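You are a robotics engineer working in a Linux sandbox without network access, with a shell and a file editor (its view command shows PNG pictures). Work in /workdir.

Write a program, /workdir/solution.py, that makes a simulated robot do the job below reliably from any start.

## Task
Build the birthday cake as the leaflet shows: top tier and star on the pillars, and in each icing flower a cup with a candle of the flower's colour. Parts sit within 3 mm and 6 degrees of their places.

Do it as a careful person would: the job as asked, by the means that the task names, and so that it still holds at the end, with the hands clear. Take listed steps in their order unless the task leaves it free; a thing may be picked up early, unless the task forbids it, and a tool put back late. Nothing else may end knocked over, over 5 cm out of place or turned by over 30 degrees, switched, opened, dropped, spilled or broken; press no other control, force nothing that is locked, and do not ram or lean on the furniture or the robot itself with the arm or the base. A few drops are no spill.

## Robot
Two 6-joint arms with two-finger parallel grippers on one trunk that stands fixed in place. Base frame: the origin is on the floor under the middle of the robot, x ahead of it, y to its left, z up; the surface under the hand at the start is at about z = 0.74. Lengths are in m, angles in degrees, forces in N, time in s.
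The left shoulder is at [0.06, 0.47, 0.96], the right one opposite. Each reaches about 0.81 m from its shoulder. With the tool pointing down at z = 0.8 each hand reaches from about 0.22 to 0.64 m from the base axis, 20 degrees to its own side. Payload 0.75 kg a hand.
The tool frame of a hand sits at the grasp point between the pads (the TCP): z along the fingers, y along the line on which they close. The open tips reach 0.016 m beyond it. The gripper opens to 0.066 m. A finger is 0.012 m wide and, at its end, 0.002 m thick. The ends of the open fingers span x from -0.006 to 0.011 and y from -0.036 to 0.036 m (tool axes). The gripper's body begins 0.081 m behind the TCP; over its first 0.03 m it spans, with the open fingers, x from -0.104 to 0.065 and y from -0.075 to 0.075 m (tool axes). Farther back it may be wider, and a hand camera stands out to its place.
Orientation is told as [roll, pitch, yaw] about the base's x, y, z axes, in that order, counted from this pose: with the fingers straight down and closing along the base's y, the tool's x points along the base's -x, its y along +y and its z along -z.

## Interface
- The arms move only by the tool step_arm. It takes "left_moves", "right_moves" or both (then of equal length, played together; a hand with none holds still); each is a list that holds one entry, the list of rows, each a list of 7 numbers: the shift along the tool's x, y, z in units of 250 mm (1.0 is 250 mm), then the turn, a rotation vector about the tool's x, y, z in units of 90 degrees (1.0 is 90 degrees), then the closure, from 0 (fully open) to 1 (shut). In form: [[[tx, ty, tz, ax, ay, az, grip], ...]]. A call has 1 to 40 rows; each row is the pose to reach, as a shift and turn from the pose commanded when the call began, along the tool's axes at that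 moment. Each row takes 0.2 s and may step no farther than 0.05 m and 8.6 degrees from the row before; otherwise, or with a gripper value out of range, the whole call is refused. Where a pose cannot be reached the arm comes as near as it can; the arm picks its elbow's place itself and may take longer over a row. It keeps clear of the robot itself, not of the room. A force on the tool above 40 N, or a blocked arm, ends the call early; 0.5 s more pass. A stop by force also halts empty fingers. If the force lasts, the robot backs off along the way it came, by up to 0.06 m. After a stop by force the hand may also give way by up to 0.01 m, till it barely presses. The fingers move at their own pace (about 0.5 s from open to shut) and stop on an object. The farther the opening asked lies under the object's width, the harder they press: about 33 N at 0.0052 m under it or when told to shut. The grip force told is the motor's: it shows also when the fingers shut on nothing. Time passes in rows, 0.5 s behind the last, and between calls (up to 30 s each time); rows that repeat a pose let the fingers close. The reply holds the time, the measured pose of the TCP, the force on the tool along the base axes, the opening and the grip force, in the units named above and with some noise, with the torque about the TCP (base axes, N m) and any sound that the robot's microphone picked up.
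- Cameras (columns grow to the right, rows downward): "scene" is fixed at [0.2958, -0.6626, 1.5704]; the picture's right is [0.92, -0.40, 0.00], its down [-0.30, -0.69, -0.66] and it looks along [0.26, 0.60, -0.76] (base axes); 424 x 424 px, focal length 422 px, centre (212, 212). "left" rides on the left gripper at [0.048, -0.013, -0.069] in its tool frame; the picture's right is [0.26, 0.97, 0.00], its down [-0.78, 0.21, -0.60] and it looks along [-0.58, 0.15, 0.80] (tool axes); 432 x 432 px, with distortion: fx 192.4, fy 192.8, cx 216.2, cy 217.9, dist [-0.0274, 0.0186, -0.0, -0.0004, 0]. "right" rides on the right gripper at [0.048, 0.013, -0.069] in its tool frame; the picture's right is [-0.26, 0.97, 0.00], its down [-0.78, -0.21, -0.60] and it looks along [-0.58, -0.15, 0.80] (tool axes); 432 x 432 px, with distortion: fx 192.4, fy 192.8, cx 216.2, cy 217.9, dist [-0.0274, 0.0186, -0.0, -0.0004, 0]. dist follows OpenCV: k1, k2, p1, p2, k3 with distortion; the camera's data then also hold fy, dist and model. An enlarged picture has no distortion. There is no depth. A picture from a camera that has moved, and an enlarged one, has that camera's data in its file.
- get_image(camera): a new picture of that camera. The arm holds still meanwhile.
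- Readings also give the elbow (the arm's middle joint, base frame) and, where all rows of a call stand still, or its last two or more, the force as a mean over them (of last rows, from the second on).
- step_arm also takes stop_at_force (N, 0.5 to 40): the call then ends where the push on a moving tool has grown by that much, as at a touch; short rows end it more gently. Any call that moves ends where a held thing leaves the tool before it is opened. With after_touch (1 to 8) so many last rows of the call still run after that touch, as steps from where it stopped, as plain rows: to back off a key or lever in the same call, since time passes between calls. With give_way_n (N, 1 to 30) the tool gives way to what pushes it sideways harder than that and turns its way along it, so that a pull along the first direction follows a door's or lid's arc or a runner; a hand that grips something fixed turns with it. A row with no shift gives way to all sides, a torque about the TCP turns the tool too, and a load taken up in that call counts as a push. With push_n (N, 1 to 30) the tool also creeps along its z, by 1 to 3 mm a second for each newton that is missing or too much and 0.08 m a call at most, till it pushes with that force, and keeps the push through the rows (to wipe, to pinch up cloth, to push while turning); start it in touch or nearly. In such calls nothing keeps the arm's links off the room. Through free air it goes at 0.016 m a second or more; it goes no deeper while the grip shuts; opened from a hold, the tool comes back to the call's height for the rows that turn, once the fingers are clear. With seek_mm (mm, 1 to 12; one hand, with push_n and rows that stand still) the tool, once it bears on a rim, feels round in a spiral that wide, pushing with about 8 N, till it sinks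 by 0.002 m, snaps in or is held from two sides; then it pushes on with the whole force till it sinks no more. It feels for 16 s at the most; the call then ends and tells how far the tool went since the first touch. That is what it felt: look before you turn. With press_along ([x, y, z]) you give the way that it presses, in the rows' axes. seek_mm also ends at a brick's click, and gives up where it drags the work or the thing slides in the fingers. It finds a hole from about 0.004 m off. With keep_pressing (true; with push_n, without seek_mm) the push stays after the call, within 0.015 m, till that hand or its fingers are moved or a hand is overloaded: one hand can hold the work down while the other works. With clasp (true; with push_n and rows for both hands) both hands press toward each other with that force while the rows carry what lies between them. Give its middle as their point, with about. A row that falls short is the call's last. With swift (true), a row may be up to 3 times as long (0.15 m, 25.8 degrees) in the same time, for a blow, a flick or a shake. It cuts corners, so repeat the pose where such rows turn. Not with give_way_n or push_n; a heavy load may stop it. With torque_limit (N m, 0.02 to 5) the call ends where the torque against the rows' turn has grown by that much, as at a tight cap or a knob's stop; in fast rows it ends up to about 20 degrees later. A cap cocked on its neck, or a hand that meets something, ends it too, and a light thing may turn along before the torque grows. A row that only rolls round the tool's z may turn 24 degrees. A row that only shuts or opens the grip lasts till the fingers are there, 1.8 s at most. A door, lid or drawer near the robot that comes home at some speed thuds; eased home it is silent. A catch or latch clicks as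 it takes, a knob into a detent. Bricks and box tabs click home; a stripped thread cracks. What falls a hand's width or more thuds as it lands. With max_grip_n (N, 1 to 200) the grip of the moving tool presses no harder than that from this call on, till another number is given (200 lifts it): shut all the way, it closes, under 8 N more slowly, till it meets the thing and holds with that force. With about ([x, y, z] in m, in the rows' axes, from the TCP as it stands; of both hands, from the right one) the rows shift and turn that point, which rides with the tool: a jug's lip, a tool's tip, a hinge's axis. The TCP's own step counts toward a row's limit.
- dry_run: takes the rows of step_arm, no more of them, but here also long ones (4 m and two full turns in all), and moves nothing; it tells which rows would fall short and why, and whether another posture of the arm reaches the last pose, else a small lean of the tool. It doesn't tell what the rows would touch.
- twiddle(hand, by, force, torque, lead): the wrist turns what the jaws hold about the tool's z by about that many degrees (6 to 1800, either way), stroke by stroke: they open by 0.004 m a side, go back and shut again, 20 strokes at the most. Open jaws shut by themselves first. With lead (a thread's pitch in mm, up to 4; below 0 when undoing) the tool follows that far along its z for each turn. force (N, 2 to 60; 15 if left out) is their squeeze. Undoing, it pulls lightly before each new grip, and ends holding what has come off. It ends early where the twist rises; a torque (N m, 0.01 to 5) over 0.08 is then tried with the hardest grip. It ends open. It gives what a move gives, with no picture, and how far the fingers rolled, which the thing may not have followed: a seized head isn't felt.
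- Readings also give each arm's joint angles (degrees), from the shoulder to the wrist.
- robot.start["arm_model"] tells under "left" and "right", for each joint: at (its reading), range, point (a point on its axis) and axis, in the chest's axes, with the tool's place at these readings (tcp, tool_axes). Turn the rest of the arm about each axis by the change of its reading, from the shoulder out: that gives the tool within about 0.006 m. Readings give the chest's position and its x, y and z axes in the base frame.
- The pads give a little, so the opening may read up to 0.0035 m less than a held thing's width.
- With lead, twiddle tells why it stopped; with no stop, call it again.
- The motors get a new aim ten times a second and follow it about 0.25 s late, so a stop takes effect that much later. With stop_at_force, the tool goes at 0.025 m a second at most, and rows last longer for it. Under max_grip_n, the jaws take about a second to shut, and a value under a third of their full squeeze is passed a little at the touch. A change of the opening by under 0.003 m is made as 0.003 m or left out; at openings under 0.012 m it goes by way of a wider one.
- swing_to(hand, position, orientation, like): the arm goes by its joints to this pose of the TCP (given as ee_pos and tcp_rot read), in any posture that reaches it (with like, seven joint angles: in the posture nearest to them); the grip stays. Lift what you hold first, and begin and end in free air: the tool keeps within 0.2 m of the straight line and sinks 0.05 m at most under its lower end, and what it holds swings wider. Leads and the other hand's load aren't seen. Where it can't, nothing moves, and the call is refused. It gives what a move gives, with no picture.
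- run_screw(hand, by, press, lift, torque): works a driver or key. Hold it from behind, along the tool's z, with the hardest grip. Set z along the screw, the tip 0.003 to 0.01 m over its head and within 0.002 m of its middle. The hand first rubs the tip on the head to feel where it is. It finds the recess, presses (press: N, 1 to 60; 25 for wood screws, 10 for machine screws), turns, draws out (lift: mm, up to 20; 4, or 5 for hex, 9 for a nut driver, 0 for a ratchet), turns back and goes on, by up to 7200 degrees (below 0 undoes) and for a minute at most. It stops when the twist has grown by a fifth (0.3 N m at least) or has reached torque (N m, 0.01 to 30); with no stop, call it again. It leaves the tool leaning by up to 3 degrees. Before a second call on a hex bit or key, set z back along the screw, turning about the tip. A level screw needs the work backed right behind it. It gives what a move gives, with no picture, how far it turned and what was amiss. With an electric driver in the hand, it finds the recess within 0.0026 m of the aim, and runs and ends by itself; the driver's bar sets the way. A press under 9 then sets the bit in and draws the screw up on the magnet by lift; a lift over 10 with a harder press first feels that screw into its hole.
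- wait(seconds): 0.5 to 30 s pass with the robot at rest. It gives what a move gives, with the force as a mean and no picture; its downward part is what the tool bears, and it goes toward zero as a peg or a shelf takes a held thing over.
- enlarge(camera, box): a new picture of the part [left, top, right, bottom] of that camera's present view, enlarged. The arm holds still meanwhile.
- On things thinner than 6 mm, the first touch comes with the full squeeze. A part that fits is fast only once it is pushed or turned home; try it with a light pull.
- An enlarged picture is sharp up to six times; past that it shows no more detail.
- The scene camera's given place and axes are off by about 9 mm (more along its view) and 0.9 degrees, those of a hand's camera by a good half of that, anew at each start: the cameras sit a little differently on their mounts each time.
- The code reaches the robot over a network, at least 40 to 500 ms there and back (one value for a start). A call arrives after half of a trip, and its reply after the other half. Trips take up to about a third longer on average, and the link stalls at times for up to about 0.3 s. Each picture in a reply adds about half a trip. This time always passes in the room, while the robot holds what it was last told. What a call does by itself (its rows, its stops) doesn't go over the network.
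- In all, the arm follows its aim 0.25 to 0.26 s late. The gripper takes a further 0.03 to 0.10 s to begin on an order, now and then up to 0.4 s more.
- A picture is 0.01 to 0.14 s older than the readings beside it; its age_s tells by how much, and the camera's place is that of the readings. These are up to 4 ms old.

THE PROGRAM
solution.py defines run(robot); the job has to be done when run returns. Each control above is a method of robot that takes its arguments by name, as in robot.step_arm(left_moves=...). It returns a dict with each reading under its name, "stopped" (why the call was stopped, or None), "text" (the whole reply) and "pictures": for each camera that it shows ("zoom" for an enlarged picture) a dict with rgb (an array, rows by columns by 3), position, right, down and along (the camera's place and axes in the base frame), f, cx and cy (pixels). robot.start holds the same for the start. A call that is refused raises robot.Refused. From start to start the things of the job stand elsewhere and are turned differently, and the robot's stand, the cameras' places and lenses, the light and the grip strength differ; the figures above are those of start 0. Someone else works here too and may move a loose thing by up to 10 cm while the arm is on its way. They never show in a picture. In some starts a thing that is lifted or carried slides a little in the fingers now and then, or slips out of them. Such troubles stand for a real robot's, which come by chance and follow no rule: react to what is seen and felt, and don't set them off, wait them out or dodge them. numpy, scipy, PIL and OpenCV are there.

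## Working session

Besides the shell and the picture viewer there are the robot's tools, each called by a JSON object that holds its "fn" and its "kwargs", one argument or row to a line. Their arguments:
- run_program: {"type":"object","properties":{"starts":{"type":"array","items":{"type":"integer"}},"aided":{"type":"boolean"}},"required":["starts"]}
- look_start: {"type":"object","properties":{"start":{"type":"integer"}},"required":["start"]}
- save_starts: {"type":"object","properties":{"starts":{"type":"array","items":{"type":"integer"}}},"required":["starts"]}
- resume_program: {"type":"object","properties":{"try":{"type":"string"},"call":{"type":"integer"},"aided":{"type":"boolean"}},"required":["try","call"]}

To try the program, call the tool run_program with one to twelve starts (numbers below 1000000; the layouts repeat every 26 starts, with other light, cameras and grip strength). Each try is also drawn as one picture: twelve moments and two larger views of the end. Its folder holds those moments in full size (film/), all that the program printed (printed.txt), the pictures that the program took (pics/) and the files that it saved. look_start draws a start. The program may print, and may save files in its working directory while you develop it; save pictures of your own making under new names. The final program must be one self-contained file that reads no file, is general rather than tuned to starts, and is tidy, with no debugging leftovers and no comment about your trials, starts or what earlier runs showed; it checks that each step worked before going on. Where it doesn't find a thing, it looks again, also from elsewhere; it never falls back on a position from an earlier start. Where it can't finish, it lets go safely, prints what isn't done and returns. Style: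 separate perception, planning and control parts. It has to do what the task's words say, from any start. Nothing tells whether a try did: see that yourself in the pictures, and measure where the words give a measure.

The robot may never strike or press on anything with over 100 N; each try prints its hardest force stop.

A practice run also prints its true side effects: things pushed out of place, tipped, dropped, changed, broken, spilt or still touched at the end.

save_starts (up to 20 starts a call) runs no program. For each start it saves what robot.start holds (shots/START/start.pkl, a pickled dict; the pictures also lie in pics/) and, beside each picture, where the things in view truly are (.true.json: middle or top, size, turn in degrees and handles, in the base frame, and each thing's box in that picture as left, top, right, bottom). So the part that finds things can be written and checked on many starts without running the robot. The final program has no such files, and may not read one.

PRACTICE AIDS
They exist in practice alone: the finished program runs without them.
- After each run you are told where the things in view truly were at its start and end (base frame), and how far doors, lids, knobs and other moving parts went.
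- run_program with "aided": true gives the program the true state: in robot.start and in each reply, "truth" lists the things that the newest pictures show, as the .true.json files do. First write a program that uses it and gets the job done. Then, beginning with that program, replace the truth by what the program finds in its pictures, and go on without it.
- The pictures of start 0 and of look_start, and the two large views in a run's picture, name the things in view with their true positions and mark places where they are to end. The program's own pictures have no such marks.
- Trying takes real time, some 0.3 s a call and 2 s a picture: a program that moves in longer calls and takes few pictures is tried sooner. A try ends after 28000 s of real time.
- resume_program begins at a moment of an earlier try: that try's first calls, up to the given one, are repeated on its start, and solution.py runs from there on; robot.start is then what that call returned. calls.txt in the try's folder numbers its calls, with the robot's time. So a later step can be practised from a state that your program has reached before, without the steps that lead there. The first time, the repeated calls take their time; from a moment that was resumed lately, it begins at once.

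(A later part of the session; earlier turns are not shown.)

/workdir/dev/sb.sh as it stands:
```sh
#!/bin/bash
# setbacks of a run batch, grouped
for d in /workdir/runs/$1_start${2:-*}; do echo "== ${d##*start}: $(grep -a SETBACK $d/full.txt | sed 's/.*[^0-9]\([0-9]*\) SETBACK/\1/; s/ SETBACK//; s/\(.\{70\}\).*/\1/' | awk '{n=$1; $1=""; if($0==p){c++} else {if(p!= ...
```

{"fn": "run_program", "kwargs": {
  "starts": [169,162,170,158,166,167,174,176,177,178,180,181]
}}

```text
start 169: the program ran to its end; ended at 2048 s after 1364 calls; force stops 0; side effects: none; picture: runs/051_start169/film.png
truly, at the start (base frame, m): iced birthday cake middle [0.478, -0.045, 0.781], turned 127.0 degrees; spiked pillar middle [0.393, -0.288, 0.789], turned -86.0 degrees; spiked pillar middle [0.453, -0.284, 0.789], turned -86.0 degrees; spiked pillar middle [0.396, -0.343, 0.789], turned -86.0 degrees; spiked pillar middle [0.456, -0.339, 0.789], turned -86.0 degrees; separator plate middle [0.569, -0.307, 0.774], turned -86.0 degrees; small top tier middle [0.456, -0.416, 0.784], turned -86.0 degrees; candle cup middle [0.514, 0.083, 0.755], turned 155.0 degrees; pink striped candle middle [0.53, 0.315, 0.773], turned -90.0 degrees; candle cup middle [0.401, 0.37, 0.747], turned -110.0 degrees; blue striped candle middle [0.595, 0.25, 0.773], turned -90.0 degrees; candle cup middle [0.395, 0.098, 0.747], turned 20.0 degrees; yellow striped candle middle [0.53, 0.185, 0.773], turned -90.0 degrees; candle cup middle [0.46, 0.315, 0.759], turned -90.0 degrees; pink striped candle middle [0.595, 0.185, 0.773], turned -90.0 degrees; candle cup middle [0.305, 0.198, 0.755], turned -108.0 degrees
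truly, at the end (base frame, m): iced birthday cake middle [0.477, -0.045, 0.781], turned 129.0 degrees; spiked pillar middle [0.44, -0.04, 0.832], turned 27.0 degrees; spiked pillar middle [0.481, -0.008, 0.832], turned 99.0 degrees; spiked pillar middle [0.473, -0.081, 0.832], turned -178.0 degrees; spiked pillar middle [0.513, -0.048, 0.832], turned 148.0 degrees; separator plate middle [0.477, -0.044, 0.886], turned -51.0 degrees; small top tier middle [0.477, -0.044, 0.9], turned -95.0 degrees; gold star topper middle [0.478, -0.045, 0.938], turned -52.0 degrees; candle cup middle [0.453, -0.106, 0.821], turned -82.0 degrees; pink striped candle middle [0.436, 0.006, 0.855], turned 19.0 degrees; candle cup middle [0.518, -0.096, 0.821], turned 8.0 degrees; blue striped candle middle [0.542, -0.035, 0.855], turned 120.0 degrees; candle cup middle [0.412, -0.054, 0.821], turned -28.0 degrees; yellow striped candle middle [0.452, -0.106, 0.855], turned 44.0 degrees; candle cup middle [0.436, 0.007, 0.821], turned 83.0 degrees; pink striped candle middle [0.517, -0.096, 0.855], turned -64.0 degrees
# setbacks 2 undone []

calls 1364 pics 234 sim 2048 real 2058 in calls 1596

start 162: the program ran to its end; ended at 2455 s after 1442 calls; force stops 0; side effects: none; picture: runs/051_start162/film.png
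truly, at the start (base frame, m): iced birthday cake middle [0.41, -0.115, 0.781], turned -147.0 degrees; spiked pillar middle [0.382, -0.332, 0.789], turned -92.0 degrees; spiked pillar middle [0.442, -0.334, 0.789], turned -92.0 degrees; spiked pillar middle [0.381, -0.387, 0.789], turned -92.0 degrees; separator plate middle [0.556, -0.367, 0.774], turned -92.0 degrees; small top tier middle [0.433, -0.466, 0.784], turned -92.0 degrees; gold star topper middle [0.583, -0.468, 0.774], turned -92.0 degrees; candle cup middle [0.592, 0.126, 0.747], turned 162.0 degrees; pink striped candle middle [0.48, 0.265, 0.773], turned -90.0 degrees; candle cup middle [0.279, 0.135, 0.747], turned 25.0 degrees; blue striped candle middle [0.545, 0.2, 0.773], turned -90.0 degrees; candle cup middle [0.278, 0.188, 0.747], turned 107.0 degrees; yellow striped candle middle [0.48, 0.135, 0.773], turned -90.0 degrees; candle cup middle [0.441, 0.027, 0.755], turned -65.0 degrees; pink striped candle middle [0.545, 0.135, 0.773], turned -90.0 degrees; candle cup middle [0.651, 0.155, 0.747], turned 93.0 degrees
truly, at the end (base frame, m): iced birthday cake middle [0.407, -0.118, 0.781], turned -153.0 degrees; spiked pillar middle [0.372, -0.106, 0.832], turned 4.0 degrees; spiked pillar middle [0.418, -0.083, 0.832], turned -20.0 degrees; spiked pillar middle [0.396, -0.153, 0.832], turned -160.0 degrees; spiked pillar middle [0.442, -0.129, 0.832], turned 179.0 degrees; separator plate middle [0.406, -0.118, 0.886], turned 117.0 degrees; small top tier middle [0.407, -0.118, 0.9], turned -103.0 degrees; gold star topper middle [0.407, -0.117, 0.938], turned 26.0 degrees; candle cup middle [0.466, -0.088, 0.821], turned -7.0 degrees; pink striped candle middle [0.349, -0.148,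 0.855], turned 122.0 degrees; candle cup middle [0.411, -0.053, 0.821], turned -18.0 degrees; blue striped candle middle [0.411, -0.052, 0.855], turned 78.0 degrees; candle cup middle [0.404, -0.184, 0.821], turned -6.0 degrees; yellow striped candle middle [0.352, -0.082, 0.855], turned 58.0 degrees; candle cup middle [0.462, -0.154, 0.821], turned -155.0 degrees; pink striped candle middle [0.465, -0.088, 0.855], turned -104.0 degrees
# setbacks 2 undone []

calls 1442 pics 248 sim 2455 real 2312 in calls 1786

start 170: the program ran to its end; ended at 1634 s after 1223 calls; force stops 0; side effects: none; picture: runs/051_start170/film.png
truly, at the start (base frame, m): iced birthday cake middle [0.414, -0.137, 0.781], turned -153.0 degrees; spiked pillar middle [0.349, -0.38, 0.789], turned -84.0 degrees; spiked pillar middle [0.409, -0.375, 0.789], turned -84.0 degrees; spiked pillar middle [0.354, -0.435, 0.789], turned -84.0 degrees; spiked pillar middle [0.414, -0.429, 0.789], turned -84.0 degrees; separator plate middle [0.526, -0.393, 0.774], turned -84.0 degrees; small top tier middle [0.416, -0.506, 0.784], turned -84.0 degrees; gold star topper middle [0.566, -0.49, 0.774], turned -84.0 degrees; candle cup middle [0.607, 0.246, 0.747], turned -24.0 degrees; pink striped candle middle [0.48, 0.265, 0.773], turned -90.0 degrees; candle cup middle [0.271, 0.128, 0.747], turned 98.0 degrees; blue striped candle middle [0.545, 0.2, 0.773], turned -90.0 degrees; candle cup middle [0.251, 0.192, 0.755], turned 45.0 degrees; yellow striped candle middle [0.48, 0.135, 0.773], turned -90.0 degrees; candle cup middle [0.357, 0.029, 0.755], turned 57.0 degrees; pink striped candle middle [0.545, 0.135, 0.773], turned -90.0 degrees
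truly, at the end (base frame, m): iced birthday cake middle [0.414, -0.137, 0.781], turned -153.0 degrees; spiked pillar middle [0.379, -0.125, 0.832], turned -8.0 degrees; spiked pillar middle [0.425, -0.102, 0.832], turned 4.0 degrees; spiked pillar middle [0.402, -0.172, 0.832], turned -161.0 degrees; spiked pillar middle [0.449, -0.148, 0.832], turned -137.0 degrees; separator plate middle [0.413, -0.137, 0.886], turned -63.0 degrees; small top tier middle [0.413, -0.137, 0.9], turned 82.0 degrees; gold star topper middle [0.414, -0.138, 0.938], turned -154.0 degrees; candle cup middle [0.418, -0.072, 0.821], turned 146.0 degrees; pink striped candle middle [0.355, -0.167, 0.855], turned 7.0 degrees; candle cup middle [0.359, -0.101, 0.821], turned 50.0 degrees; blue striped candle middle [0.41, -0.202, 0.855], turned 164.0 degrees; candle cup middle [0.473, -0.107, 0.821], turned 152.0 degrees; yellow striped candle middle [0.469, -0.173, 0.855], turned 5.0 degrees; candle cup middle [0.469, -0.173, 0.821], turned 56.0 degrees; pink striped candle middle [0.472, -0.107, 0.855], turned 146.0 degrees
# setbacks 0 undone []

calls 1223 pics 219 sim 1634 real 1684 in calls 1217

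start 158: the program ran to its end; ended at 1704 s after 1250 calls; force stops 0; side effects: none; picture: runs/051_start158/film.png
truly, at the start (base frame, m): iced birthday cake middle [0.392, -0.1, 0.781], turned 116.0 degrees; spiked pillar middle [0.373, -0.317, 0.789], turned -87.0 degrees; spiked pillar middle [0.433, -0.313, 0.789], turned -87.0 degrees; spiked pillar middle [0.376, -0.372, 0.789], turned -87.0 degrees; spiked pillar middle [0.436, -0.368, 0.789], turned -87.0 degrees; separator plate middle [0.55, -0.337, 0.774], turned -87.0 degrees; small top tier middle [0.436, -0.445, 0.784], turned -87.0 degrees; gold star topper middle [0.585, -0.435, 0.774], turned -87.0 degrees; candle cup middle [0.528, 0.133, 0.747], turned 82.0 degrees; pink striped candle middle [0.48, 0.315, 0.773], turned -90.0 degrees; candle cup middle [0.392, 0.369, 0.747], turned -99.0 degrees; blue striped candle middle [0.545, 0.25, 0.773], turned -90.0 degrees; candle cup middle [0.412, 0.128, 0.747], turned 94.0 degrees; yellow striped candle middle [0.48, 0.185, 0.773], turned -90.0 degrees; candle cup middle [0.287, 0.195, 0.747], turned -165.0 degrees; pink striped candle middle [0.545, 0.185, 0.773], turned -90.0 degrees
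truly, at the end (base frame, m): iced birthday cake middle [0.394, -0.1, 0.781], turned 116.0 degrees; spiked pillar middle [0.359, -0.088, 0.832], turned 9.0 degrees; spiked pillar middle [0.382, -0.134, 0.832], turned -165.0 degrees; spiked pillar middle [0.429, -0.112, 0.832], turned -167.0 degrees; separator plate middle [0.394, -0.1, 0.886], turned 26.0 degrees; small top tier middle [0.394, -0.1, 0.9], turned 91.0 degrees; gold star topper middle [0.396, -0.1, 0.938], turned -65.0 degrees; candle cup middle [0.46, -0.105, 0.821], turned -25.0 degrees; pink striped candle middle [0.423, -0.159, 0.855], turned 61.0 degrees; candle cup middle [0.357, -0.155, 0.821], turned -32.0 degrees; blue striped candle middle [0.328, -0.094, 0.855], turned -167.0 degrees; candle cup middle [0.365, -0.04, 0.821], turned -156.0 degrees; yellow striped candle middle [0.357, -0.155, 0.855], turned 16.0 degrees; candle cup middle [0.43, -0.045, 0.821], turned -40.0 degrees; pink striped candle middle [0.365, -0.04, 0.855], turned 97.0 degrees; candle cup middle [0.423, -0.159, 0.821], turned 30.0 degrees
# setbacks 1 undone []

calls 1250 pics 238 sim 1704 real 1850 in calls 1315

start 166: the program ran to its end; ended at 2092 s after 1243 calls; force stops 0; side effects: none; picture: runs/051_start166/film.png
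truly, at the start (base frame, m): iced birthday cake middle [0.385, -0.064, 0.781], turned -3.0 degrees; spiked pillar middle [0.331, -0.302, 0.789], turned -102.0 degrees; spiked pillar middle [0.39, -0.314, 0.789], turned -102.0 degrees; spiked pillar middle [0.32, -0.355, 0.789], turned -102.0 degrees; spiked pillar middle [0.379, -0.367, 0.789], turned -102.0 degrees; separator plate middle [0.497, -0.366, 0.774], turned -102.0 degrees; small top tier middle [0.359, -0.442, 0.784], turned -102.0 degrees; gold star topper middle [0.506, -0.47, 0.774], turned -102.0 degrees; candle cup middle [0.256, 0.233, 0.747], turned -84.0 degrees; pink striped candle middle [0.48, 0.265, 0.773], turned -90.0 degrees; candle cup middle [0.602, 0.176, 0.747], turned 151.0 degrees; blue striped candle middle [0.545, 0.2, 0.773], turned -90.0 degrees; candle cup middle [0.291, 0.135, 0.747], turned -14.0 degrees; yellow striped candle middle [0.48, 0.135, 0.773], turned -90.0 degrees; candle cup middle [0.625, 0.148, 0.747], turned -85.0 degrees; pink striped candle middle [0.545, 0.135, 0.773], turned -90.0 degrees
truly, at the end (base frame, m): iced birthday cake middle [0.386, -0.063, 0.781], turned -3.0 degrees; spiked pillar middle [0.362, -0.036, 0.832], turned 12.0 degrees; spiked pillar middle [0.413, -0.039, 0.832], turned -5.0 degrees; spiked pillar middle [0.359, -0.088, 0.832], turned 36.0 degrees; spiked pillar middle [0.411, -0.091, 0.832], turned -173.0 degrees; separator plate middle [0.387, -0.063, 0.886], turned 87.0 degrees; small top tier middle [0.387, -0.063, 0.9], turned 26.0 degrees; gold star topper middle [0.387, -0.063, 0.938], turned -3.0 degrees; pink striped candle middle [0.32, -0.06, 0.855], turned 48.0 degrees; candle cup middle [0.452, -0.067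, 0.821], turned -106.0 degrees; blue striped candle middle [0.422, -0.008, 0.855], turned 88.0 degrees; candle cup middle [0.416, -0.122, 0.821], turned -142.0 degrees; yellow striped candle middle [0.356, -0.004, 0.855], turned -92.0 degrees; candle cup middle [0.35, -0.118, 0.821], turned 108.0 degrees; pink striped candle middle [0.451, -0.066, 0.855], turned 126.0 degrees; candle cup middle [0.422, -0.008, 0.821], turned -15.0 degrees
# setbacks 1 undone []

calls 1243 pics 227 sim 2091 real 2071 in calls 1587

start 167: the program ran to its end; ended at 1710 s after 1264 calls; force stops 0; side effects: none; picture: runs/051_start167/film.png
truly, at the start (base frame, m): iced birthday cake middle [0.433, -0.115, 0.781], turned -7.0 degrees; spiked pillar middle [0.299, -0.302, 0.789], turned -88.0 degrees; spiked pillar middle [0.359, -0.3, 0.789], turned -88.0 degrees; spiked pillar middle [0.301, -0.357, 0.789], turned -88.0 degrees; spiked pillar middle [0.361, -0.355, 0.789], turned -88.0 degrees; separator plate middle [0.475, -0.327, 0.774], turned -88.0 degrees; small top tier middle [0.358, -0.432, 0.784], turned -88.0 degrees; gold star topper middle [0.508, -0.426, 0.774], turned -88.0 degrees; candle cup middle [0.274, 0.17, 0.747], turned 94.0 degrees; pink striped candle middle [0.48, 0.315, 0.773], turned -90.0 degrees; candle cup middle [0.283, 0.269, 0.747], turned -144.0 degrees; blue striped candle middle [0.545, 0.25, 0.773], turned -90.0 degrees; candle cup middle [0.286, 0.207, 0.747], turned -165.0 degrees; yellow striped candle middle [0.48, 0.185, 0.773], turned -90.0 degrees; candle cup middle [0.483, 0.369, 0.747], turned 94.0 degrees; pink striped candle middle [0.545, 0.185, 0.773], turned -90.0 degrees
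truly, at the end (base frame, m): iced birthday cake middle [0.434, -0.115, 0.781], turned -7.0 degrees; spiked pillar middle [0.456, -0.144, 0.832], turned -146.0 degrees; spiked pillar middle [0.463, -0.093, 0.832], turned 49.0 degrees; spiked pillar middle [0.405, -0.137, 0.832], turned 35.0 degrees; spiked pillar middle [0.411, -0.086, 0.832], turned 21.0 degrees; separator plate middle [0.434, -0.114, 0.886], turned 172.0 degrees; small top tier middle [0.435, -0.114, 0.9], turned -163.0 degrees; gold star topper middle [0.434, -0.115, 0.938], turned -8.0 degrees; candle cup middle [0.459, -0.176, 0.821], turned -13.0 degrees; pink striped candle middle [0.499, -0.123, 0.855], turned 43.0 degrees; candle cup middle [0.499, -0.123, 0.821], turned 46.0 degrees; blue striped candle middle [0.473, -0.062, 0.855], turned 112.0 degrees; candle cup middle [0.408, -0.054, 0.821], turned -14.0 degrees; yellow striped candle middle [0.409, -0.054, 0.855], turned 92.0 degrees; candle cup middle [0.393, -0.167, 0.821], turned 16.0 degrees; pink striped candle middle [0.369, -0.107, 0.855], turned -146.0 degrees
# setbacks 0 undone []

calls 1264 pics 222 sim 1710 real 1762 in calls 1286

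start 174: the program ran to its end; ended at 1787 s after 1407 calls; force stops 0; side effects: none; picture: runs/051_start174/film.png
truly, at the start (base frame, m): iced birthday cake middle [0.452, -0.032, 0.781], turned -108.0 degrees; spiked pillar middle [0.303, -0.238, 0.789], turned -94.0 degrees; spiked pillar middle [0.363, -0.241, 0.789], turned -94.0 degrees; spiked pillar middle [0.299, -0.292, 0.789], turned -94.0 degrees; spiked pillar middle [0.359, -0.296, 0.789], turned -94.0 degrees; separator plate middle [0.475, -0.279, 0.774], turned -94.0 degrees; small top tier middle [0.349, -0.373, 0.784], turned -94.0 degrees; gold star topper middle [0.499, -0.38, 0.774], turned -94.0 degrees; candle cup middle [0.658, 0.362, 0.747], turned -70.0 degrees; pink striped candle middle [0.48, 0.365, 0.773], turned -90.0 degrees; candle cup middle [0.281, 0.307, 0.747], turned 140.0 degrees; blue striped candle middle [0.545, 0.3, 0.773], turned -90.0 degrees; candle cup middle [0.28, 0.396, 0.747], turned -176.0 degrees; yellow striped candle middle [0.48, 0.235, 0.773], turned -90.0 degrees; candle cup middle [0.595, 0.293, 0.747], turned 151.0 degrees; pink striped candle middle [0.545, 0.235, 0.773], turned -90.0 degrees
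truly, at the end (base frame, m): iced birthday cake middle [0.452, -0.032, 0.781], turned -106.0 degrees; spiked pillar middle [0.469, -0.064, 0.832], turned -88.0 degrees; spiked pillar middle [0.419, -0.049, 0.832], turned -4.0 degrees; spiked pillar middle [0.433, 0.0, 0.832], turned 27.0 degrees; separator plate middle [0.452, -0.032, 0.886], turned -106.0 degrees; small top tier middle [0.452, -0.031, 0.9], turned 42.0 degrees; gold star topper middle [0.451, -0.033, 0.938], turned 73.0 degrees; candle cup middle [0.388, -0.048, 0.821], turned 89.0 degrees; pink striped candle middle [0.434, -0.095, 0.855], turned 20.0 degrees; candle cup middle [0.434, -0.095, 0.821], turned -44.0 degrees; blue striped candle middle [0.406, 0.015, 0.855], turned -138.0 degrees; candle cup middle [0.469, 0.032, 0.821], turned -67.0 degrees; yellow striped candle middle [0.515, -0.016, 0.855], turned -54.0 degrees; candle cup middle [0.515, -0.015, 0.821], turned -1.0 degrees; pink striped candle middle [0.47, 0.031, 0.855], turned 104.0 degrees; candle cup middle [0.406, 0.015, 0.821], turned -150.0 degrees
# setbacks 1 undone []

calls 1407 pics 243 sim 1787 real 1850 in calls 1383

start 176: the program ran to its end; ended at 2034 s after 1347 calls; force stops 0; side effects: none; picture: runs/051_start176/film.png
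truly, at the start (base frame, m): iced birthday cake middle [0.528, -0.016, 0.781], turned -149.0 degrees; spiked pillar middle [0.459, -0.234, 0.789], turned -96.0 degrees; spiked pillar middle [0.518, -0.24, 0.789], turned -96.0 degrees; spiked pillar middle [0.453, -0.289, 0.789], turned -96.0 degrees; spiked pillar middle [0.513, -0.295, 0.789], turned -96.0 degrees; separator plate middle [0.63, -0.281, 0.774], turned -96.0 degrees; small top tier middle [0.5, -0.371, 0.784], turned -96.0 degrees; gold star topper middle [0.65, -0.384, 0.774], turned -96.0 degrees; candle cup middle [0.707, 0.239, 0.747], turned 138.0 degrees; pink striped candle middle [0.58, 0.365, 0.773], turned -90.0 degrees; candle cup middle [0.453, 0.447, 0.747], turned -69.0 degrees; blue striped candle middle [0.645, 0.3, 0.773], turned -90.0 degrees; candle cup middle [0.612, 0.448, 0.747], turned 180.0 degrees; yellow striped candle middle [0.58, 0.235, 0.773], turned -90.0 degrees; pink striped candle middle [0.645, 0.235, 0.773], turned -90.0 degrees; candle cup middle [0.379, 0.238, 0.747], turned 165.0 degrees
truly, at the end (base frame, m): iced birthday cake middle [0.501, -0.02, 0.781], turned -152.0 degrees; spiked pillar middle [0.511, 0.015, 0.832], turned -25.0 degrees; spiked pillar middle [0.536, -0.031, 0.832], turned 53.0 degrees; spiked pillar middle [0.49, -0.056, 0.832], turned 108.0 degrees; spiked pillar middle [0.465, -0.01, 0.832], turned 74.0 degrees; separator plate middle [0.501, -0.021, 0.886], turned -61.0 degrees; small top tier middle [0.502, -0.021, 0.9], turned 124.0 degrees; gold star topper middle [0.503, -0.022, 0.938], turned -151.0 degrees; candle cup middle [0.557, -0.055, 0.821], turned 10.0 degrees; pink striped candle middle [0.558, 0.011, 0.855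], turned -109.0 degrees; candle cup middle [0.502, 0.046, 0.821], turned 119.0 degrees; blue striped candle middle [0.499, -0.086, 0.855], turned -57.0 degrees; candle cup middle [0.445, 0.014, 0.821], turned 44.0 degrees; yellow striped candle middle [0.445, 0.014, 0.855], turned 30.0 degrees; candle cup middle [0.559, 0.011, 0.821], turned 130.0 degrees; pink striped candle middle [0.443, -0.051, 0.855], turned -15.0 degrees
# setbacks 3 undone []

calls 1347 pics 221 sim 2034 real 2130 in calls 1615

start 177: the program ran to its end; ended at 3222 s after 1992 calls; force stops 0; side effects: party cake broken; picture: runs/051_start177/film.png
truly, at the start (base frame, m): iced birthday cake middle [0.406, -0.078, 0.781], turned 54.0 degrees; spiked pillar middle [0.293, -0.299, 0.789], turned -86.0 degrees; spiked pillar middle [0.353, -0.294, 0.789], turned -86.0 degrees; spiked pillar middle [0.297, -0.353, 0.789], turned -86.0 degrees; spiked pillar middle [0.357, -0.349, 0.789], turned -86.0 degrees; separator plate middle [0.469, -0.316, 0.774], turned -86.0 degrees; small top tier middle [0.357, -0.426, 0.784], turned -86.0 degrees; gold star topper middle [0.507, -0.413, 0.774], turned -86.0 degrees; candle cup middle [0.237, 0.399, 0.747], turned 20.0 degrees; pink striped candle middle [0.43, 0.315, 0.773], turned -90.0 degrees; candle cup middle [0.43, 0.433, 0.747], turned -30.0 degrees; blue striped candle middle [0.495, 0.25, 0.773], turned -90.0 degrees; candle cup middle [0.446, 0.131, 0.747], turned 76.0 degrees; yellow striped candle middle [0.43, 0.185, 0.773], turned -90.0 degrees; candle cup middle [0.236, 0.183, 0.747], turned -70.0 degrees; pink striped candle middle [0.495, 0.185, 0.773], turned -90.0 degrees
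truly, at the end (base frame, m): iced birthday cake middle [0.407, -0.039, 0.768], turned 55.0 degrees; spiked pillar middle [0.413, -0.075, 0.815], turned -153.0 degrees; spiked pillar middle [0.443, -0.032, 0.815], turned 33.0 degrees; spiked pillar middle [0.371, -0.045, 0.815], turned 23.0 degrees; spiked pillar middle [0.4, -0.003, 0.815], turned 37.0 degrees; separator plate middle [0.407, -0.039, 0.869], turned 55.0 degrees; small top tier middle [0.407, -0.04, 0.883], turned -161.0 degrees; gold star topper middle [0.406, -0.042, 0.921], turned 52.0 degrees; candle cup middle [0.369, -0.093, 0.796], turned -5.0 degrees; pink striped candle middle [0.369, -0.093, 0.83], turned 25.0 degrees; candle cup middle [0.444, 0.015, 0.796], turned 55.0 degrees; blue striped candle middle [0.379, 0.02, 0.83], turned 67.0 degrees; candle cup middle [0.435, -0.099, 0.796], turned -35.0 degrees; yellow striped candle middle [0.604, -0.128, 0.743], turned -165.0 degrees; candle cup middle [0.379, 0.021, 0.796], turned -76.0 degrees; pink striped candle middle [0.445, 0.014, 0.83], turned 103.0 degrees
   ! 1261 step_arm None ["right joints allow a turn about the tool's z of: [110.0, -240.0]", 'heard: thud']
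# setbacks 46 undone ['yellow candle']

calls 1992 pics 468 sim 3222 real 2932 in calls 2165

start 178: the program ran to its end; ended at 2308 s after 1365 calls; force stops 0; side effects: none; picture: runs/051_start178/film.png
truly, at the start (base frame, m): iced birthday cake middle [0.521, 0.017, 0.781], turned 95.0 degrees; spiked pillar middle [0.392, -0.219, 0.789], turned -97.0 degrees; spiked pillar middle [0.452, -0.227, 0.789], turned -97.0 degrees; spiked pillar middle [0.385, -0.274, 0.789], turned -97.0 degrees; spiked pillar middle [0.445, -0.281, 0.789], turned -97.0 degrees; separator plate middle [0.562, -0.27, 0.774], turned -97.0 degrees; small top tier middle [0.431, -0.357, 0.784], turned -97.0 degrees; gold star topper middle [0.58, -0.373, 0.774], turned -97.0 degrees; candle cup middle [0.299, 0.282, 0.755], turned -14.0 degrees; pink striped candle middle [0.53, 0.365, 0.773], turned -90.0 degrees; candle cup middle [0.323, 0.216, 0.747], turned 105.0 degrees; blue striped candle middle [0.595, 0.3, 0.773], turned -90.0 degrees; candle cup middle [0.328, 0.432, 0.747], turned -145.0 degrees; yellow striped candle middle [0.53, 0.235, 0.773], turned -90.0 degrees; candle cup middle [0.66, 0.204, 0.747], turned -162.0 degrees; pink striped candle middle [0.595, 0.235, 0.773], turned -90.0 degrees
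truly, at the end (base frame, m): iced birthday cake middle [0.493, 0.009, 0.781], turned 92.0 degrees; spiked pillar middle [0.465, 0.033, 0.832], turned 75.0 degrees; spiked pillar middle [0.519, -0.017, 0.832], turned 112.0 degrees; spiked pillar middle [0.467, -0.018, 0.832], turned 30.0 degrees; spiked pillar middle [0.517, 0.035, 0.832], turned 102.0 degrees; separator plate middle [0.493, 0.009, 0.886], turned 2.0 degrees; small top tier middle [0.492, 0.009, 0.9], turned -175.0 degrees; gold star topper middle [0.492, 0.007, 0.938], turned 93.0 degrees; candle cup middle [0.548, 0.043, 0.821], turned 44.0 degrees; pink striped candle middle [0.49, 0.074, 0.855], turned -108.0 degrees; candle cup middle [0.435, 0.039, 0.821], turned 61.0 degrees; blue striped candle middle [0.551, -0.023, 0.855], turned -114.0 degrees; candle cup middle [0.49, 0.074, 0.821], turned -58.0 degrees; yellow striped candle middle [0.437, -0.026, 0.855], turned 31.0 degrees; candle cup middle [0.551, -0.023, 0.821], turned 28.0 degrees; pink striped candle middle [0.494, -0.057, 0.855], turned 2.0 degrees
# setbacks 2 undone []

calls 1365 pics 225 sim 2308 real 2170 in calls 1742

start 180: the program ran to its end; ended at 1971 s after 1339 calls; force stops 0; side effects: none; picture: runs/051_start180/film.png
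truly, at the start (base frame, m): iced birthday cake middle [0.445, -0.046, 0.781], turned -66.0 degrees; spiked pillar middle [0.302, -0.256, 0.789], turned -95.0 degrees; spiked pillar middle [0.362, -0.261, 0.789], turned -95.0 degrees; spiked pillar middle [0.298, -0.31, 0.789], turned -95.0 degrees; spiked pillar middle [0.357, -0.316, 0.789], turned -95.0 degrees; separator plate middle [0.474, -0.3, 0.774], turned -95.0 degrees; small top tier middle [0.346, -0.392, 0.784], turned -95.0 degrees; gold star topper middle [0.496, -0.403, 0.774], turned -95.0 degrees; candle cup middle [0.604, 0.173, 0.747], turned 168.0 degrees; pink striped candle middle [0.48, 0.315, 0.773], turned -90.0 degrees; candle cup middle [0.287, 0.151, 0.747], turned -20.0 degrees; blue striped candle middle [0.545, 0.25, 0.773], turned -90.0 degrees; candle cup middle [0.324, 0.372, 0.747], turned 89.0 degrees; yellow striped candle middle [0.48, 0.185, 0.773], turned -90.0 degrees; candle cup middle [0.345, 0.185, 0.759], turned 48.0 degrees; candle cup middle [0.399, 0.081, 0.755], turned 49.0 degrees
truly, at the end (base frame, m): iced birthday cake middle [0.442, -0.041, 0.781], turned -66.0 degrees; spiked pillar middle [0.476, -0.054, 0.832], turned -127.0 degrees; spiked pillar middle [0.455, -0.007, 0.832], turned 41.0 degrees; spiked pillar middle [0.428, -0.075, 0.832], turned 160.0 degrees; spiked pillar middle [0.408, -0.027, 0.832], turned 39.0 degrees; separator plate middle [0.442, -0.04, 0.886], turned 113.0 degrees; small top tier middle [0.442, -0.04, 0.9], turned 176.0 degrees; gold star topper middle [0.442, -0.039, 0.938], turned 114.0 degrees; pink striped candle middle [0.415, 0.019, 0.855], turned -76.0 degrees; candle cup middle [0.377, -0.034, 0.821], turned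 99.0 degrees; blue striped candle middle [0.377, -0.033, 0.855], turned -138.0 degrees; candle cup middle [0.403, -0.094, 0.821], turned 6.0 degrees; yellow striped candle middle [0.402, -0.094, 0.855], turned 44.0 degrees; candle cup middle [0.416, 0.019, 0.821], turned -167.0 degrees; pink striped candle middle [0.468, -0.101, 0.855], turned -33.0 degrees; candle cup middle [0.468, -0.101, 0.821], turned 85.0 degrees
# setbacks 0 undone []

calls 1339 pics 224 sim 1971 real 2003 in calls 1544

start 181: the program ran to its end; ended at 1712 s after 1268 calls; force stops 1, the hardest at 40 N; side effects: none; picture: runs/051_start181/film.png
truly, at the start (base frame, m): iced birthday cake middle [0.424, -0.076, 0.781], turned -76.0 degrees; spiked pillar middle [0.318, -0.35, 0.789], turned -68.0 degrees; spiked pillar middle [0.374, -0.328, 0.789], turned -68.0 degrees; spiked pillar middle [0.339, -0.401, 0.789], turned -68.0 degrees; spiked pillar middle [0.394, -0.379, 0.789], turned -68.0 degrees; separator plate middle [0.492, -0.314, 0.774], turned -68.0 degrees; small top tier middle [0.418, -0.452, 0.784], turned -68.0 degrees; candle cup middle [0.28, 0.223, 0.747], turned 170.0 degrees; pink striped candle middle [0.48, 0.315, 0.773], turned -90.0 degrees; candle cup middle [0.345, 0.25, 0.759], turned -90.0 degrees; blue striped candle middle [0.545, 0.25, 0.773], turned -90.0 degrees; candle cup middle [0.602, 0.285, 0.747], turned -6.0 degrees; yellow striped candle middle [0.48, 0.185, 0.773], turned -90.0 degrees; candle cup middle [0.41, 0.315, 0.759], turned -90.0 degrees; pink striped candle middle [0.545, 0.185, 0.773], turned -90.0 degrees; candle cup middle [0.595, 0.152, 0.747], turned 5.0 degrees
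truly, at the end (base frame, m): iced birthday cake middle [0.423, -0.078, 0.781], turned -81.0 degrees; spiked pillar middle [0.394, -0.056, 0.832], turned 12.0 degrees; spiked pillar middle [0.444, -0.048, 0.832], turned -170.0 degrees; spiked pillar middle [0.402, -0.108, 0.832], turned -143.0 degrees; spiked pillar middle [0.453, -0.099, 0.832], turned -156.0 degrees; separator plate middle [0.423, -0.079, 0.886], turned 9.0 degrees; small top tier middle [0.424, -0.078, 0.9], turned 111.0 degrees; candle cup middle [0.434, -0.143, 0.821], turned -5.0 degrees; pink striped candle middle [0.412, -0.014, 0.855], turned -90.0 degrees; candle cup middle [0.362, -0.055, 0.821], turned 92.0 degrees; blue striped candle middle [0.362, -0.055, 0.855], turned -145.0 degrees; candle cup middle [0.372, -0.12, 0.821], turned -6.0 degrees; yellow striped candle middle [0.372, -0.12, 0.855], turned 40.0 degrees; candle cup middle [0.413, -0.014, 0.821], turned 21.0 degrees; pink striped candle middle [0.434, -0.143, 0.855], turned 144.0 degrees; candle cup middle [0.485, -0.102, 0.821], turned 35.0 degrees
# setbacks 1 undone []

calls 1268 pics 221 sim 1712 real 1850 in calls 1378
```

```bash
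cd /workdir; ls; ls dev | head -150; wc -l src/*.py; dev/sb.sh 051 177
```

```text
dev
mont.py
pics
runs
shots
solution.py
src
start0
build.sh
caketop.npy
cal1.py
cal2.py
cal3.py
cal4.py
common.py
e1.py
e10.py
e2.py
e3.py
e4.py
e40.py
e41.py
e42.py
e43.py
e44.py
e45.py
e46.py
e5.py
e6.py
e7.py
e8.py
e9.py
ed.py
edges.json
feas.py
fine.pkl
fr.py
gripview.py
kin.py
lg.py
lg.sh
lib.py
obs5.pkl
old_h_job.py
old_i_handling.py
partview.py
prof.py
res.sh
sb.sh
seqs.pkl
shim.py
show.py
sight6.pkl
sim.py
src_v1
src_v2
src_v3
src_v4
src_v5
src_v6
src_v7
src_v8
src_v9
t1.py
t10.py
t11.py
t12.py
t13.py
t14.py
t15.py
t16.py
t17.py
t18.py
t19.py
t2.py
t20.py
t21.py
t22.py
t23.py
t24.py
t25.py
t26.py
t27.py
t28.py
t29.py
t3.py
t30.py
t31.py
t32.py
t33.py
t34.py
t35.py
t36.py
t37.py
t38.py
t39.py
t4.py
t40.py
t41.py
t42.py
t43.py
t44.py
t45.py
t46.py
t47.py
t48.py
t49.py
t5.py
t50.py
t51.py
t52.py
t53.py
t54.py
t55.py
t56.py
t57.py
t58.py
t59.py
t6.py
t60.py
t61.py
t62.py
t63.py
t64.py
t65.py
t66.py
t67.py
t68.py
t69.py
t7.py
t70.py
t71.py
t72.py
t73.py
t74.py
t75.py
t76.py
t77.py
t78.py
t79.py
t8.py
t80.py
t81.py
t82.py
t83.py
t84.py
t85.py
t86.py
t87.py
t9.py
truth.py
verdict.py
worlds
x0.py
x1.py
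x10.py
x11.py
x12.py
   206 src/a_geometry.py
   513 src/b_models.py
   219 src/c_fitting.py
   401 src/d_finding.py
   206 src/f_planning.py
   419 src/g_moves.py
   318 src/h_control.py
   398 src/i_scout.py
   164 src/j_handling.py
   157 src/k_job.py
  3001 total
== 177: 775 a plate is no longer where it was;1280 a candle is not seen in its place;1345 the cake was not found x44
```

```bash
cd /workdir; cat src/j_handling.py src/k_job.py
```

```text
# ======================================================================================
# The job: handling the parts and the cake
# ======================================================================================

class Handler:
    """Takes the parts, puts them in or lays them down, and pushes the cake."""

    def __init__(self, scout):
        self.scout, self.pilot, self.rig, self.world = scout, scout.pilot, scout.rig, scout.world

    def take(self, transfer):
        """Takes a loose part, and lifts it."""
        rig, arm, part, grip = self.rig, transfer.arm, transfer.part, transfer.grip
        self.pilot.make_way(arm, part.centre)
        self.pilot.open(arm, grip.opening)
        self.pilot.hover(arm, on_its_rest(part) @ transfer.grasp, part.kind.rise)
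        change = self.scout.confirm(arm, part)
        if length(change[:3]) > 5 * MM or length(change[3:]) > 6 * DEG:
            raise Trouble(f"a {part.name} has shifted")
        if not self.seize(transfer, part.pose, -Z, 7 * MM):
            self.let_go(arm, grip.opening, part.kind.rise)
            raise Lost(part, "could not be taken")
        self.world.loose.remove(part)
        if not rig.draw_out(arm, part.kind.rise):
            part.snags += 1
            self.world.loose.append(part)
            self.let_go(arm, grip.opening, part.kind.rise)
            raise Trouble(f"a {part.name} sticks in its hole")

    def seize(self, transfer, pose, ahead, leeway):
        """Brings the open fingers round a part at a pose and shuts them; returns whether they hold it.

        They may be held up short of it by a leeway.
        """
        arm, part, goal = transfer.arm, transfer.part, pose @ transfer.grasp
        left = self.rig.approach(arm, PADS, goal, ahead)
        if left > leeway:
            LOG('blocked', part.name, difference(arm.tool, goal))
            return False
        if left > 2 * MM:
            LOG('eased', float(left / MM))
            self.rig.ease(arm, shift(-(left + 0.5 * MM) * ahead) @ goal)
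        self.rig.shut(arm, part.kind.squeeze)
        LOG('gripped', part.name, difference(arm.tool, goal), arm.opening)
        if transfer.grip.is_met_at(arm.opening):
            within_pads = difference(inverse(arm.tool) @ goal, np.eye(4)) * [1, 0, 1, 0, 1, 0]
            arm.load, arm.grip, arm.hold = part, transfer.grip, twist(within_pads) @ inverse(transfer.grasp)
        return arm.load is part

    def hand_over(self, giving):
        """Passes the held part to the other hand, in the air."""
        rig, giver, part = self.rig, giving.arm, giving.part
        taking, pose = self.meet(giving)
        taker = taking.arm
        rig.open(taker, taking.grip.opening)
        taken = self.seize(taking, pose, (pose @ taking.grasp)[:3, 2], 4 * MM)
        leaving = giver if taken else taker
        rig.open(leaving, (giving if taken else taking).grip.opening)
        rig.line(leaving, leaving.tool @ STAND_OFF)
        self.pilot.go_home(leaving)
        if not taken:
            raise Trouble(f"the {part.name} could not be handed over")

    def meet(self, giving):
        """Brings the empty hand before the part in the other one; returns how and where it is to take it."""
        giver, part, taking, taker = giving.arm, giving.part, giving.sequel, giving.sequel.arm
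        self.pilot.go_home(taker)
        self.rig.open(taker, taking.grip.opening)
        self.pilot.hover(giver, giving.goal @ inverse(giver.hold), 0.0)
        for _ in range(3):
            self.pilot.hover(taker, part.pose @ taking.grasp @ STAND_OFF, 0.0)
            mismatch = self.scout.measure_offered(giver, taker)
            taking = easiest(self.rig.arms, self.world, lambda planner: planner.receiving(giving))
            change = difference(part.pose @ taking.grasp @ STAND_OFF, taker.tool)
            LOG('meet', change, float(taking.cost))
            if length(change[:3]) < 12 * MM and length(change[3:]) < 12 * DEG:
                return taking, shift(mismatch) @ part.pose
        raise Trouble(f"the hands could not be brought together at the {part.name}")

    def let_go(self, arm, opening, rise):
        """Opens the fingers, and draws them up past the part by steps that keep them off it."""
        start = arm.tool
        self.rig.open(arm, opening)
        for share in (0.15, 0.4, 0.7, 1.0):
            self.rig.line(arm, shift(share * rise * Z) @ start)

    def lay(self, transfer):
        """Lays the held part down, and sees where it has come to rest."""
        arm, part = transfer.arm, transfer.part
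        tool = shift(1 * MM * Z) @ transfer.goal @ inverse(arm.hold)
        self.pilot.make_way(arm, tool[:3, 3])
        self.pilot.hover(arm, tool, part.kind.rise)
        self.rig.approach(arm, PADS, tool)
        LOG('laid', difference(arm.tool, tool))
        part.pose = shift((transfer.goal - part.pose)[2, 3] * Z) @ part.pose
        part.was_laid, arm.load = True, None
        self.world.loose.append(part)
        self.let_go(arm, arm.grip.opening, part.kind.rise)
        self.scout.confirm(arm, part)

    def put(self, transfer):
        """Puts the held part in its place, and sees that it sits."""
        arm, part, place = transfer.arm, transfer.part, transfer.place
        turned = self.align(transfer)
        if not self.insert(arm, place, turned):
            self.rig.line(arm, shift(part.kind.rise * Z) @ self.world.seat(place) @ turned @ inverse(arm.hold))
            raise Trouble(f"the {place} did not go in")
        part.pose, place.part = self.world.seat(place) @ turned, part
        self.let_go(arm, arm.grip.opening, part.kind.rise)
        self.scout.check_seat(place)

    def align(self, transfer):
        """Brings the held part over its place, seen by both cameras; returns its turn in the place."""
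        arm, part, place, rise = transfer.arm, transfer.part, transfer.place, transfer.part.kind.rise
        watcher, cake = self.rig.other(arm), self.world.cake
        for _ in range(3):
            turned = turn(Z, yaw_of(transfer.goal) - yaw_of(cake.pose))
            self.pilot.hover(arm, transfer.goal @ inverse(arm.hold), rise)
            self.scout.post_watcher(arm, place)
            self.scout.measure_held(arm, place)
            planned = self.world.seat(place) @ turned
            transfer = easiest(self.rig.arms, self.world, lambda planner: planner.onward(arm, [place], planned))
            change = difference(shift(rise * Z) @ transfer.goal, part.pose)
            clear = room(watcher, watcher.q, letting_go(arm, transfer.goal @ inverse(arm.hold))) > 0
            if clear and length(change[:3]) < 10 * MM and length(change[3:]) < 8 * DEG:
                return turn(Z, yaw_of(transfer.goal) - yaw_of(cake.pose))
        raise Trouble(f"the {part.name} could not be brought over its place")

    def insert(self, arm, place, turned):
        """Feeds the held part down into its place; returns whether it went in."""
        rig, part, depth = self.rig, arm.load, place.kind.depth

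        def over_seat(height):
            return shift(height * Z) @ self.world.seat(place) @ turned

        for gap in (0.013, 0.009):
            rig.line(arm, over_seat(depth + gap) @ inverse(arm.hold))
        self.scout.measure_held(arm, place, thorough=True)
        LOG('aligned', difference(part.pose, over_seat(depth + gap)))
        if lean_of(part.pose) > 4 * DEG:
            return False
        tip, point = part.kind.tip, apply(arm.hold, part.kind.tip)
        if not rig.aim_at(arm, point, apply(over_seat(depth), tip)):
            return False
        left = rig.feed(arm, point, apply(over_seat(-1 * MM), tip), 0.004) - 1 * MM
        LOG('in', left / MM, difference(part.pose, over_seat(0)))
        return left < 0.45 * depth

    def push(self, push):
        """Slides the cake by its foil."""
        rig, arm, ahead, cake = self.rig, push.arm, unit(push.way), self.world.cake
        back, gone = shift(-PUSH_GAP * ahead), 0.0
        self.pilot.go_home(rig.other(arm))
        rig.shut(arm)
        self.pilot.hover(arm, back @ push.tool, PUSH_RISE)
        if rig.approach(arm, FINGERTIP, back @ push.tool) < 3 * MM:
            gone = rig.shove(arm, FINGERTIP, push.tool, push.way)
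            self.world.move_cake(shift(ahead * max(0.0, gone - 2 * MM)) @ cake.pose)
            rig.ease(arm, back @ shift(gone * ahead + 2 * MM * Z) @ push.tool)
        rig.lift(arm, PUSH_RISE)
        if gone < min(0.015, length(push.way) / 2):
            raise Trouble("the cake could not be pushed")


class Job:
    """Builds the cake move by move, and gets over setbacks."""

    STEPS, SETBACKS = 160, 45

    def __init__(self, robot):
        self.rig, self.world = Rig(robot), World()
        self.pilot = Pilot(self.rig, self.world)
        self.scout = Scout(self.pilot)
        self.handler = Handler(self.scout)
        self.setbacks, self.surveys, self.impasses = 0, 0, 0
        self.tries_with_load, self.passes = 0, 0    # since the held part was taken; passes from hand to hand
        self.cake_in_doubt, self.inspected = False, False
        self.pusher = None    # the arm that has pushed the cake since it was last seen

    def build(self):
        for _ in range(self.STEPS):
            self.pilot.site = None
            try:
                if self.setbacks > self.SETBACKS or not self.advance():
                    return
            except (Trouble, np.linalg.LinAlgError) as trouble:
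                self.note(trouble)

    def note(self, trouble):
        print(f"Setback: {trouble}.")
        LOG('SETBACK', str(trouble))
        self.setbacks += 1
        self.cake_in_doubt |= isinstance(trouble, CakeMoved)
        if self.pilot.site is not None:
            self.world.failures.append(self.pilot.site)
        if isinstance(trouble, Lost):
            self.world.lose([trouble.part])

    def advance(self):
        """Does the next thing that is due; returns False if there is none."""
        world, places = self.world, self.world.open_places()
        holder = next((arm for arm in self.rig.arms if arm.load), None)
        if world.cake_home is None:
            with self.pilot.keeping_off(LOW_THINGS):
                self.scout.calibrate()
        elif self.pusher:
            if not self.scout.look_for_cake(self.pusher, (0.2, 0.25), 0.03):
                self.scout.locate_cake(self.pusher)
            self.pusher = None
        elif self.cake_in_doubt:
            self.follow_cake(holder)
        elif holder:
            self.carry_out(self.way_on(holder, places))
        elif world.lost:
            with self.pilot.keeping_off(LOW_THINGS):
                self.scout.search(world.lost.pop())
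        elif self.surveys < 3 and any(world.missing(step[0]) > 0 for step in world.steps):
            self.survey()
        elif places and not world.parts_for(places[0]):
            self.supply(places[0])
        elif places:
            self.carry_out(self.next_move(places))
        elif not self.inspected:
            self.scout.inspect()
            self.inspected = True
        elif not world.cake_is_home():
            self.carry_out(self.plan(lambda planner: planner.push(world.cake_home, 0.09)))
        else:
            return False
        return True

    def survey(self):
        """Looks over the table for the parts that are not known, each time from elsewhere."""
        self.surveys += 1
        with self.pilot.keeping_off(LOW_THINGS):
            self.scout.survey(SURVEY_DISTANCES[self.surveys - 1], fallen=self.surveys > 1)
        CHECKPOINT('surveyed')

    def supply(self, place):
        """Seeks a part for a place; in the end, gives the place up."""
        if self.surveys < len(SURVEY_DISTANCES) and self.world.missing(place) > 0:
            self.survey()
        else:
            self.world.give_up(place)

    def next_move(self, places):
        """The next move for the places. Where there is none, their parts are looked at anew before one is given up."""
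        try:
            return self.plan(lambda planner: planner.next_move(places))
        except Trouble:
            self.impasses += 1
            self.world.failures = []
            if self.impasses % 3:
                self.world.lose(self.world.parts_for(places[0]))
            else:
                self.world.give_up(places[0])
            raise

    def plan(self, question):
        return easiest(self.rig.arms, self.world, question)

    def way_on(self, arm, places):
        """What to do with a part in a hand: put it in, pass it on, fetch the cake nearer, or lay it down."""
        part = arm.load
        places = [place for place in places if place.takes(part)]
        questions = [lambda planner: (planner.onward(arm, places)
                                      or planner.patience >= self.passes and planner.handover(places, part)),
                     Planner.fetch_cake,
                     lambda planner: part.kind.rolls and planner.handover([], part)]
        self.tries_with_load += 1
        for question in questions if places and self.tries_with_load < (9 if part.kind.rolls else 5) else ():
            with contextlib.suppress(Trouble):
                return self.plan(question)
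        return self.plan(lambda planner: planner.setting_down(arm))

    def carry_out(self, move):
        CHECKPOINT('move')
        if isinstance(move, Push):
            LOG('PUSH', move.arm.hand, move.way / MM)
            self.pusher = move.arm
            return self.handler.push(move)
        LOG('TRANSFER', move.arm.hand, move.part.name, move.part.centre / MM, move.place or ('HAND' if move.sequel else 'LAY'), move.goal[:3, 3] / MM, float(move.cost), (move.part.kind.grips + move.part.kind.other_grips).index(move.grip))
        if not move.arm.load:
            self.tries_with_load, self.passes = 0 if move.sequel else 1, 0
            self.handler.take(move)
        if move.place:
            self.handler.put(move)
        elif move.sequel:
            self.handler.hand_over(move)
            self.passes += 1
        else:
            self.handler.lay(move)

    def follow_cake(self, holder):
        """Finds the cake again; a long way that someone else has moved it is not to be undone."""
        world, before = self.world, self.world.cake.pose[:3, 3].copy()
        self.scout.locate_cake(self.rig.other(holder) if holder else self.pilot.nearest_arm(before))
        self.cake_in_doubt = False
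        if length(way := world.cake.pose[:3, 3] - before) > 0.04:
            world.cake_home = world.cake_home + way

    def finish(self):
        """Lays down what is still held, takes the hands clear, and tells what is not done."""
        for arm in self.rig.arms:
            with contextlib.suppress(Trouble):
                if arm.load:
                    self.handler.lay(self.plan(lambda planner: planner.setting_down(arm)))
            with contextlib.suppress(Trouble):
                self.pilot.go_home(arm)
        undone = [str(place) for place in self.world.places if not place.part]
        undone += ["looking the cake over"] * (not self.inspected)
        undone += ["setting the cake back"] * (self.world.cake_home is not None and not self.world.cake_is_home())
        print(f"Not done: {', '.join(undone)}." if undone else "The cake is built.")


def run(robot):
    job = Job(robot)
    job.build()
    job.finish()
```

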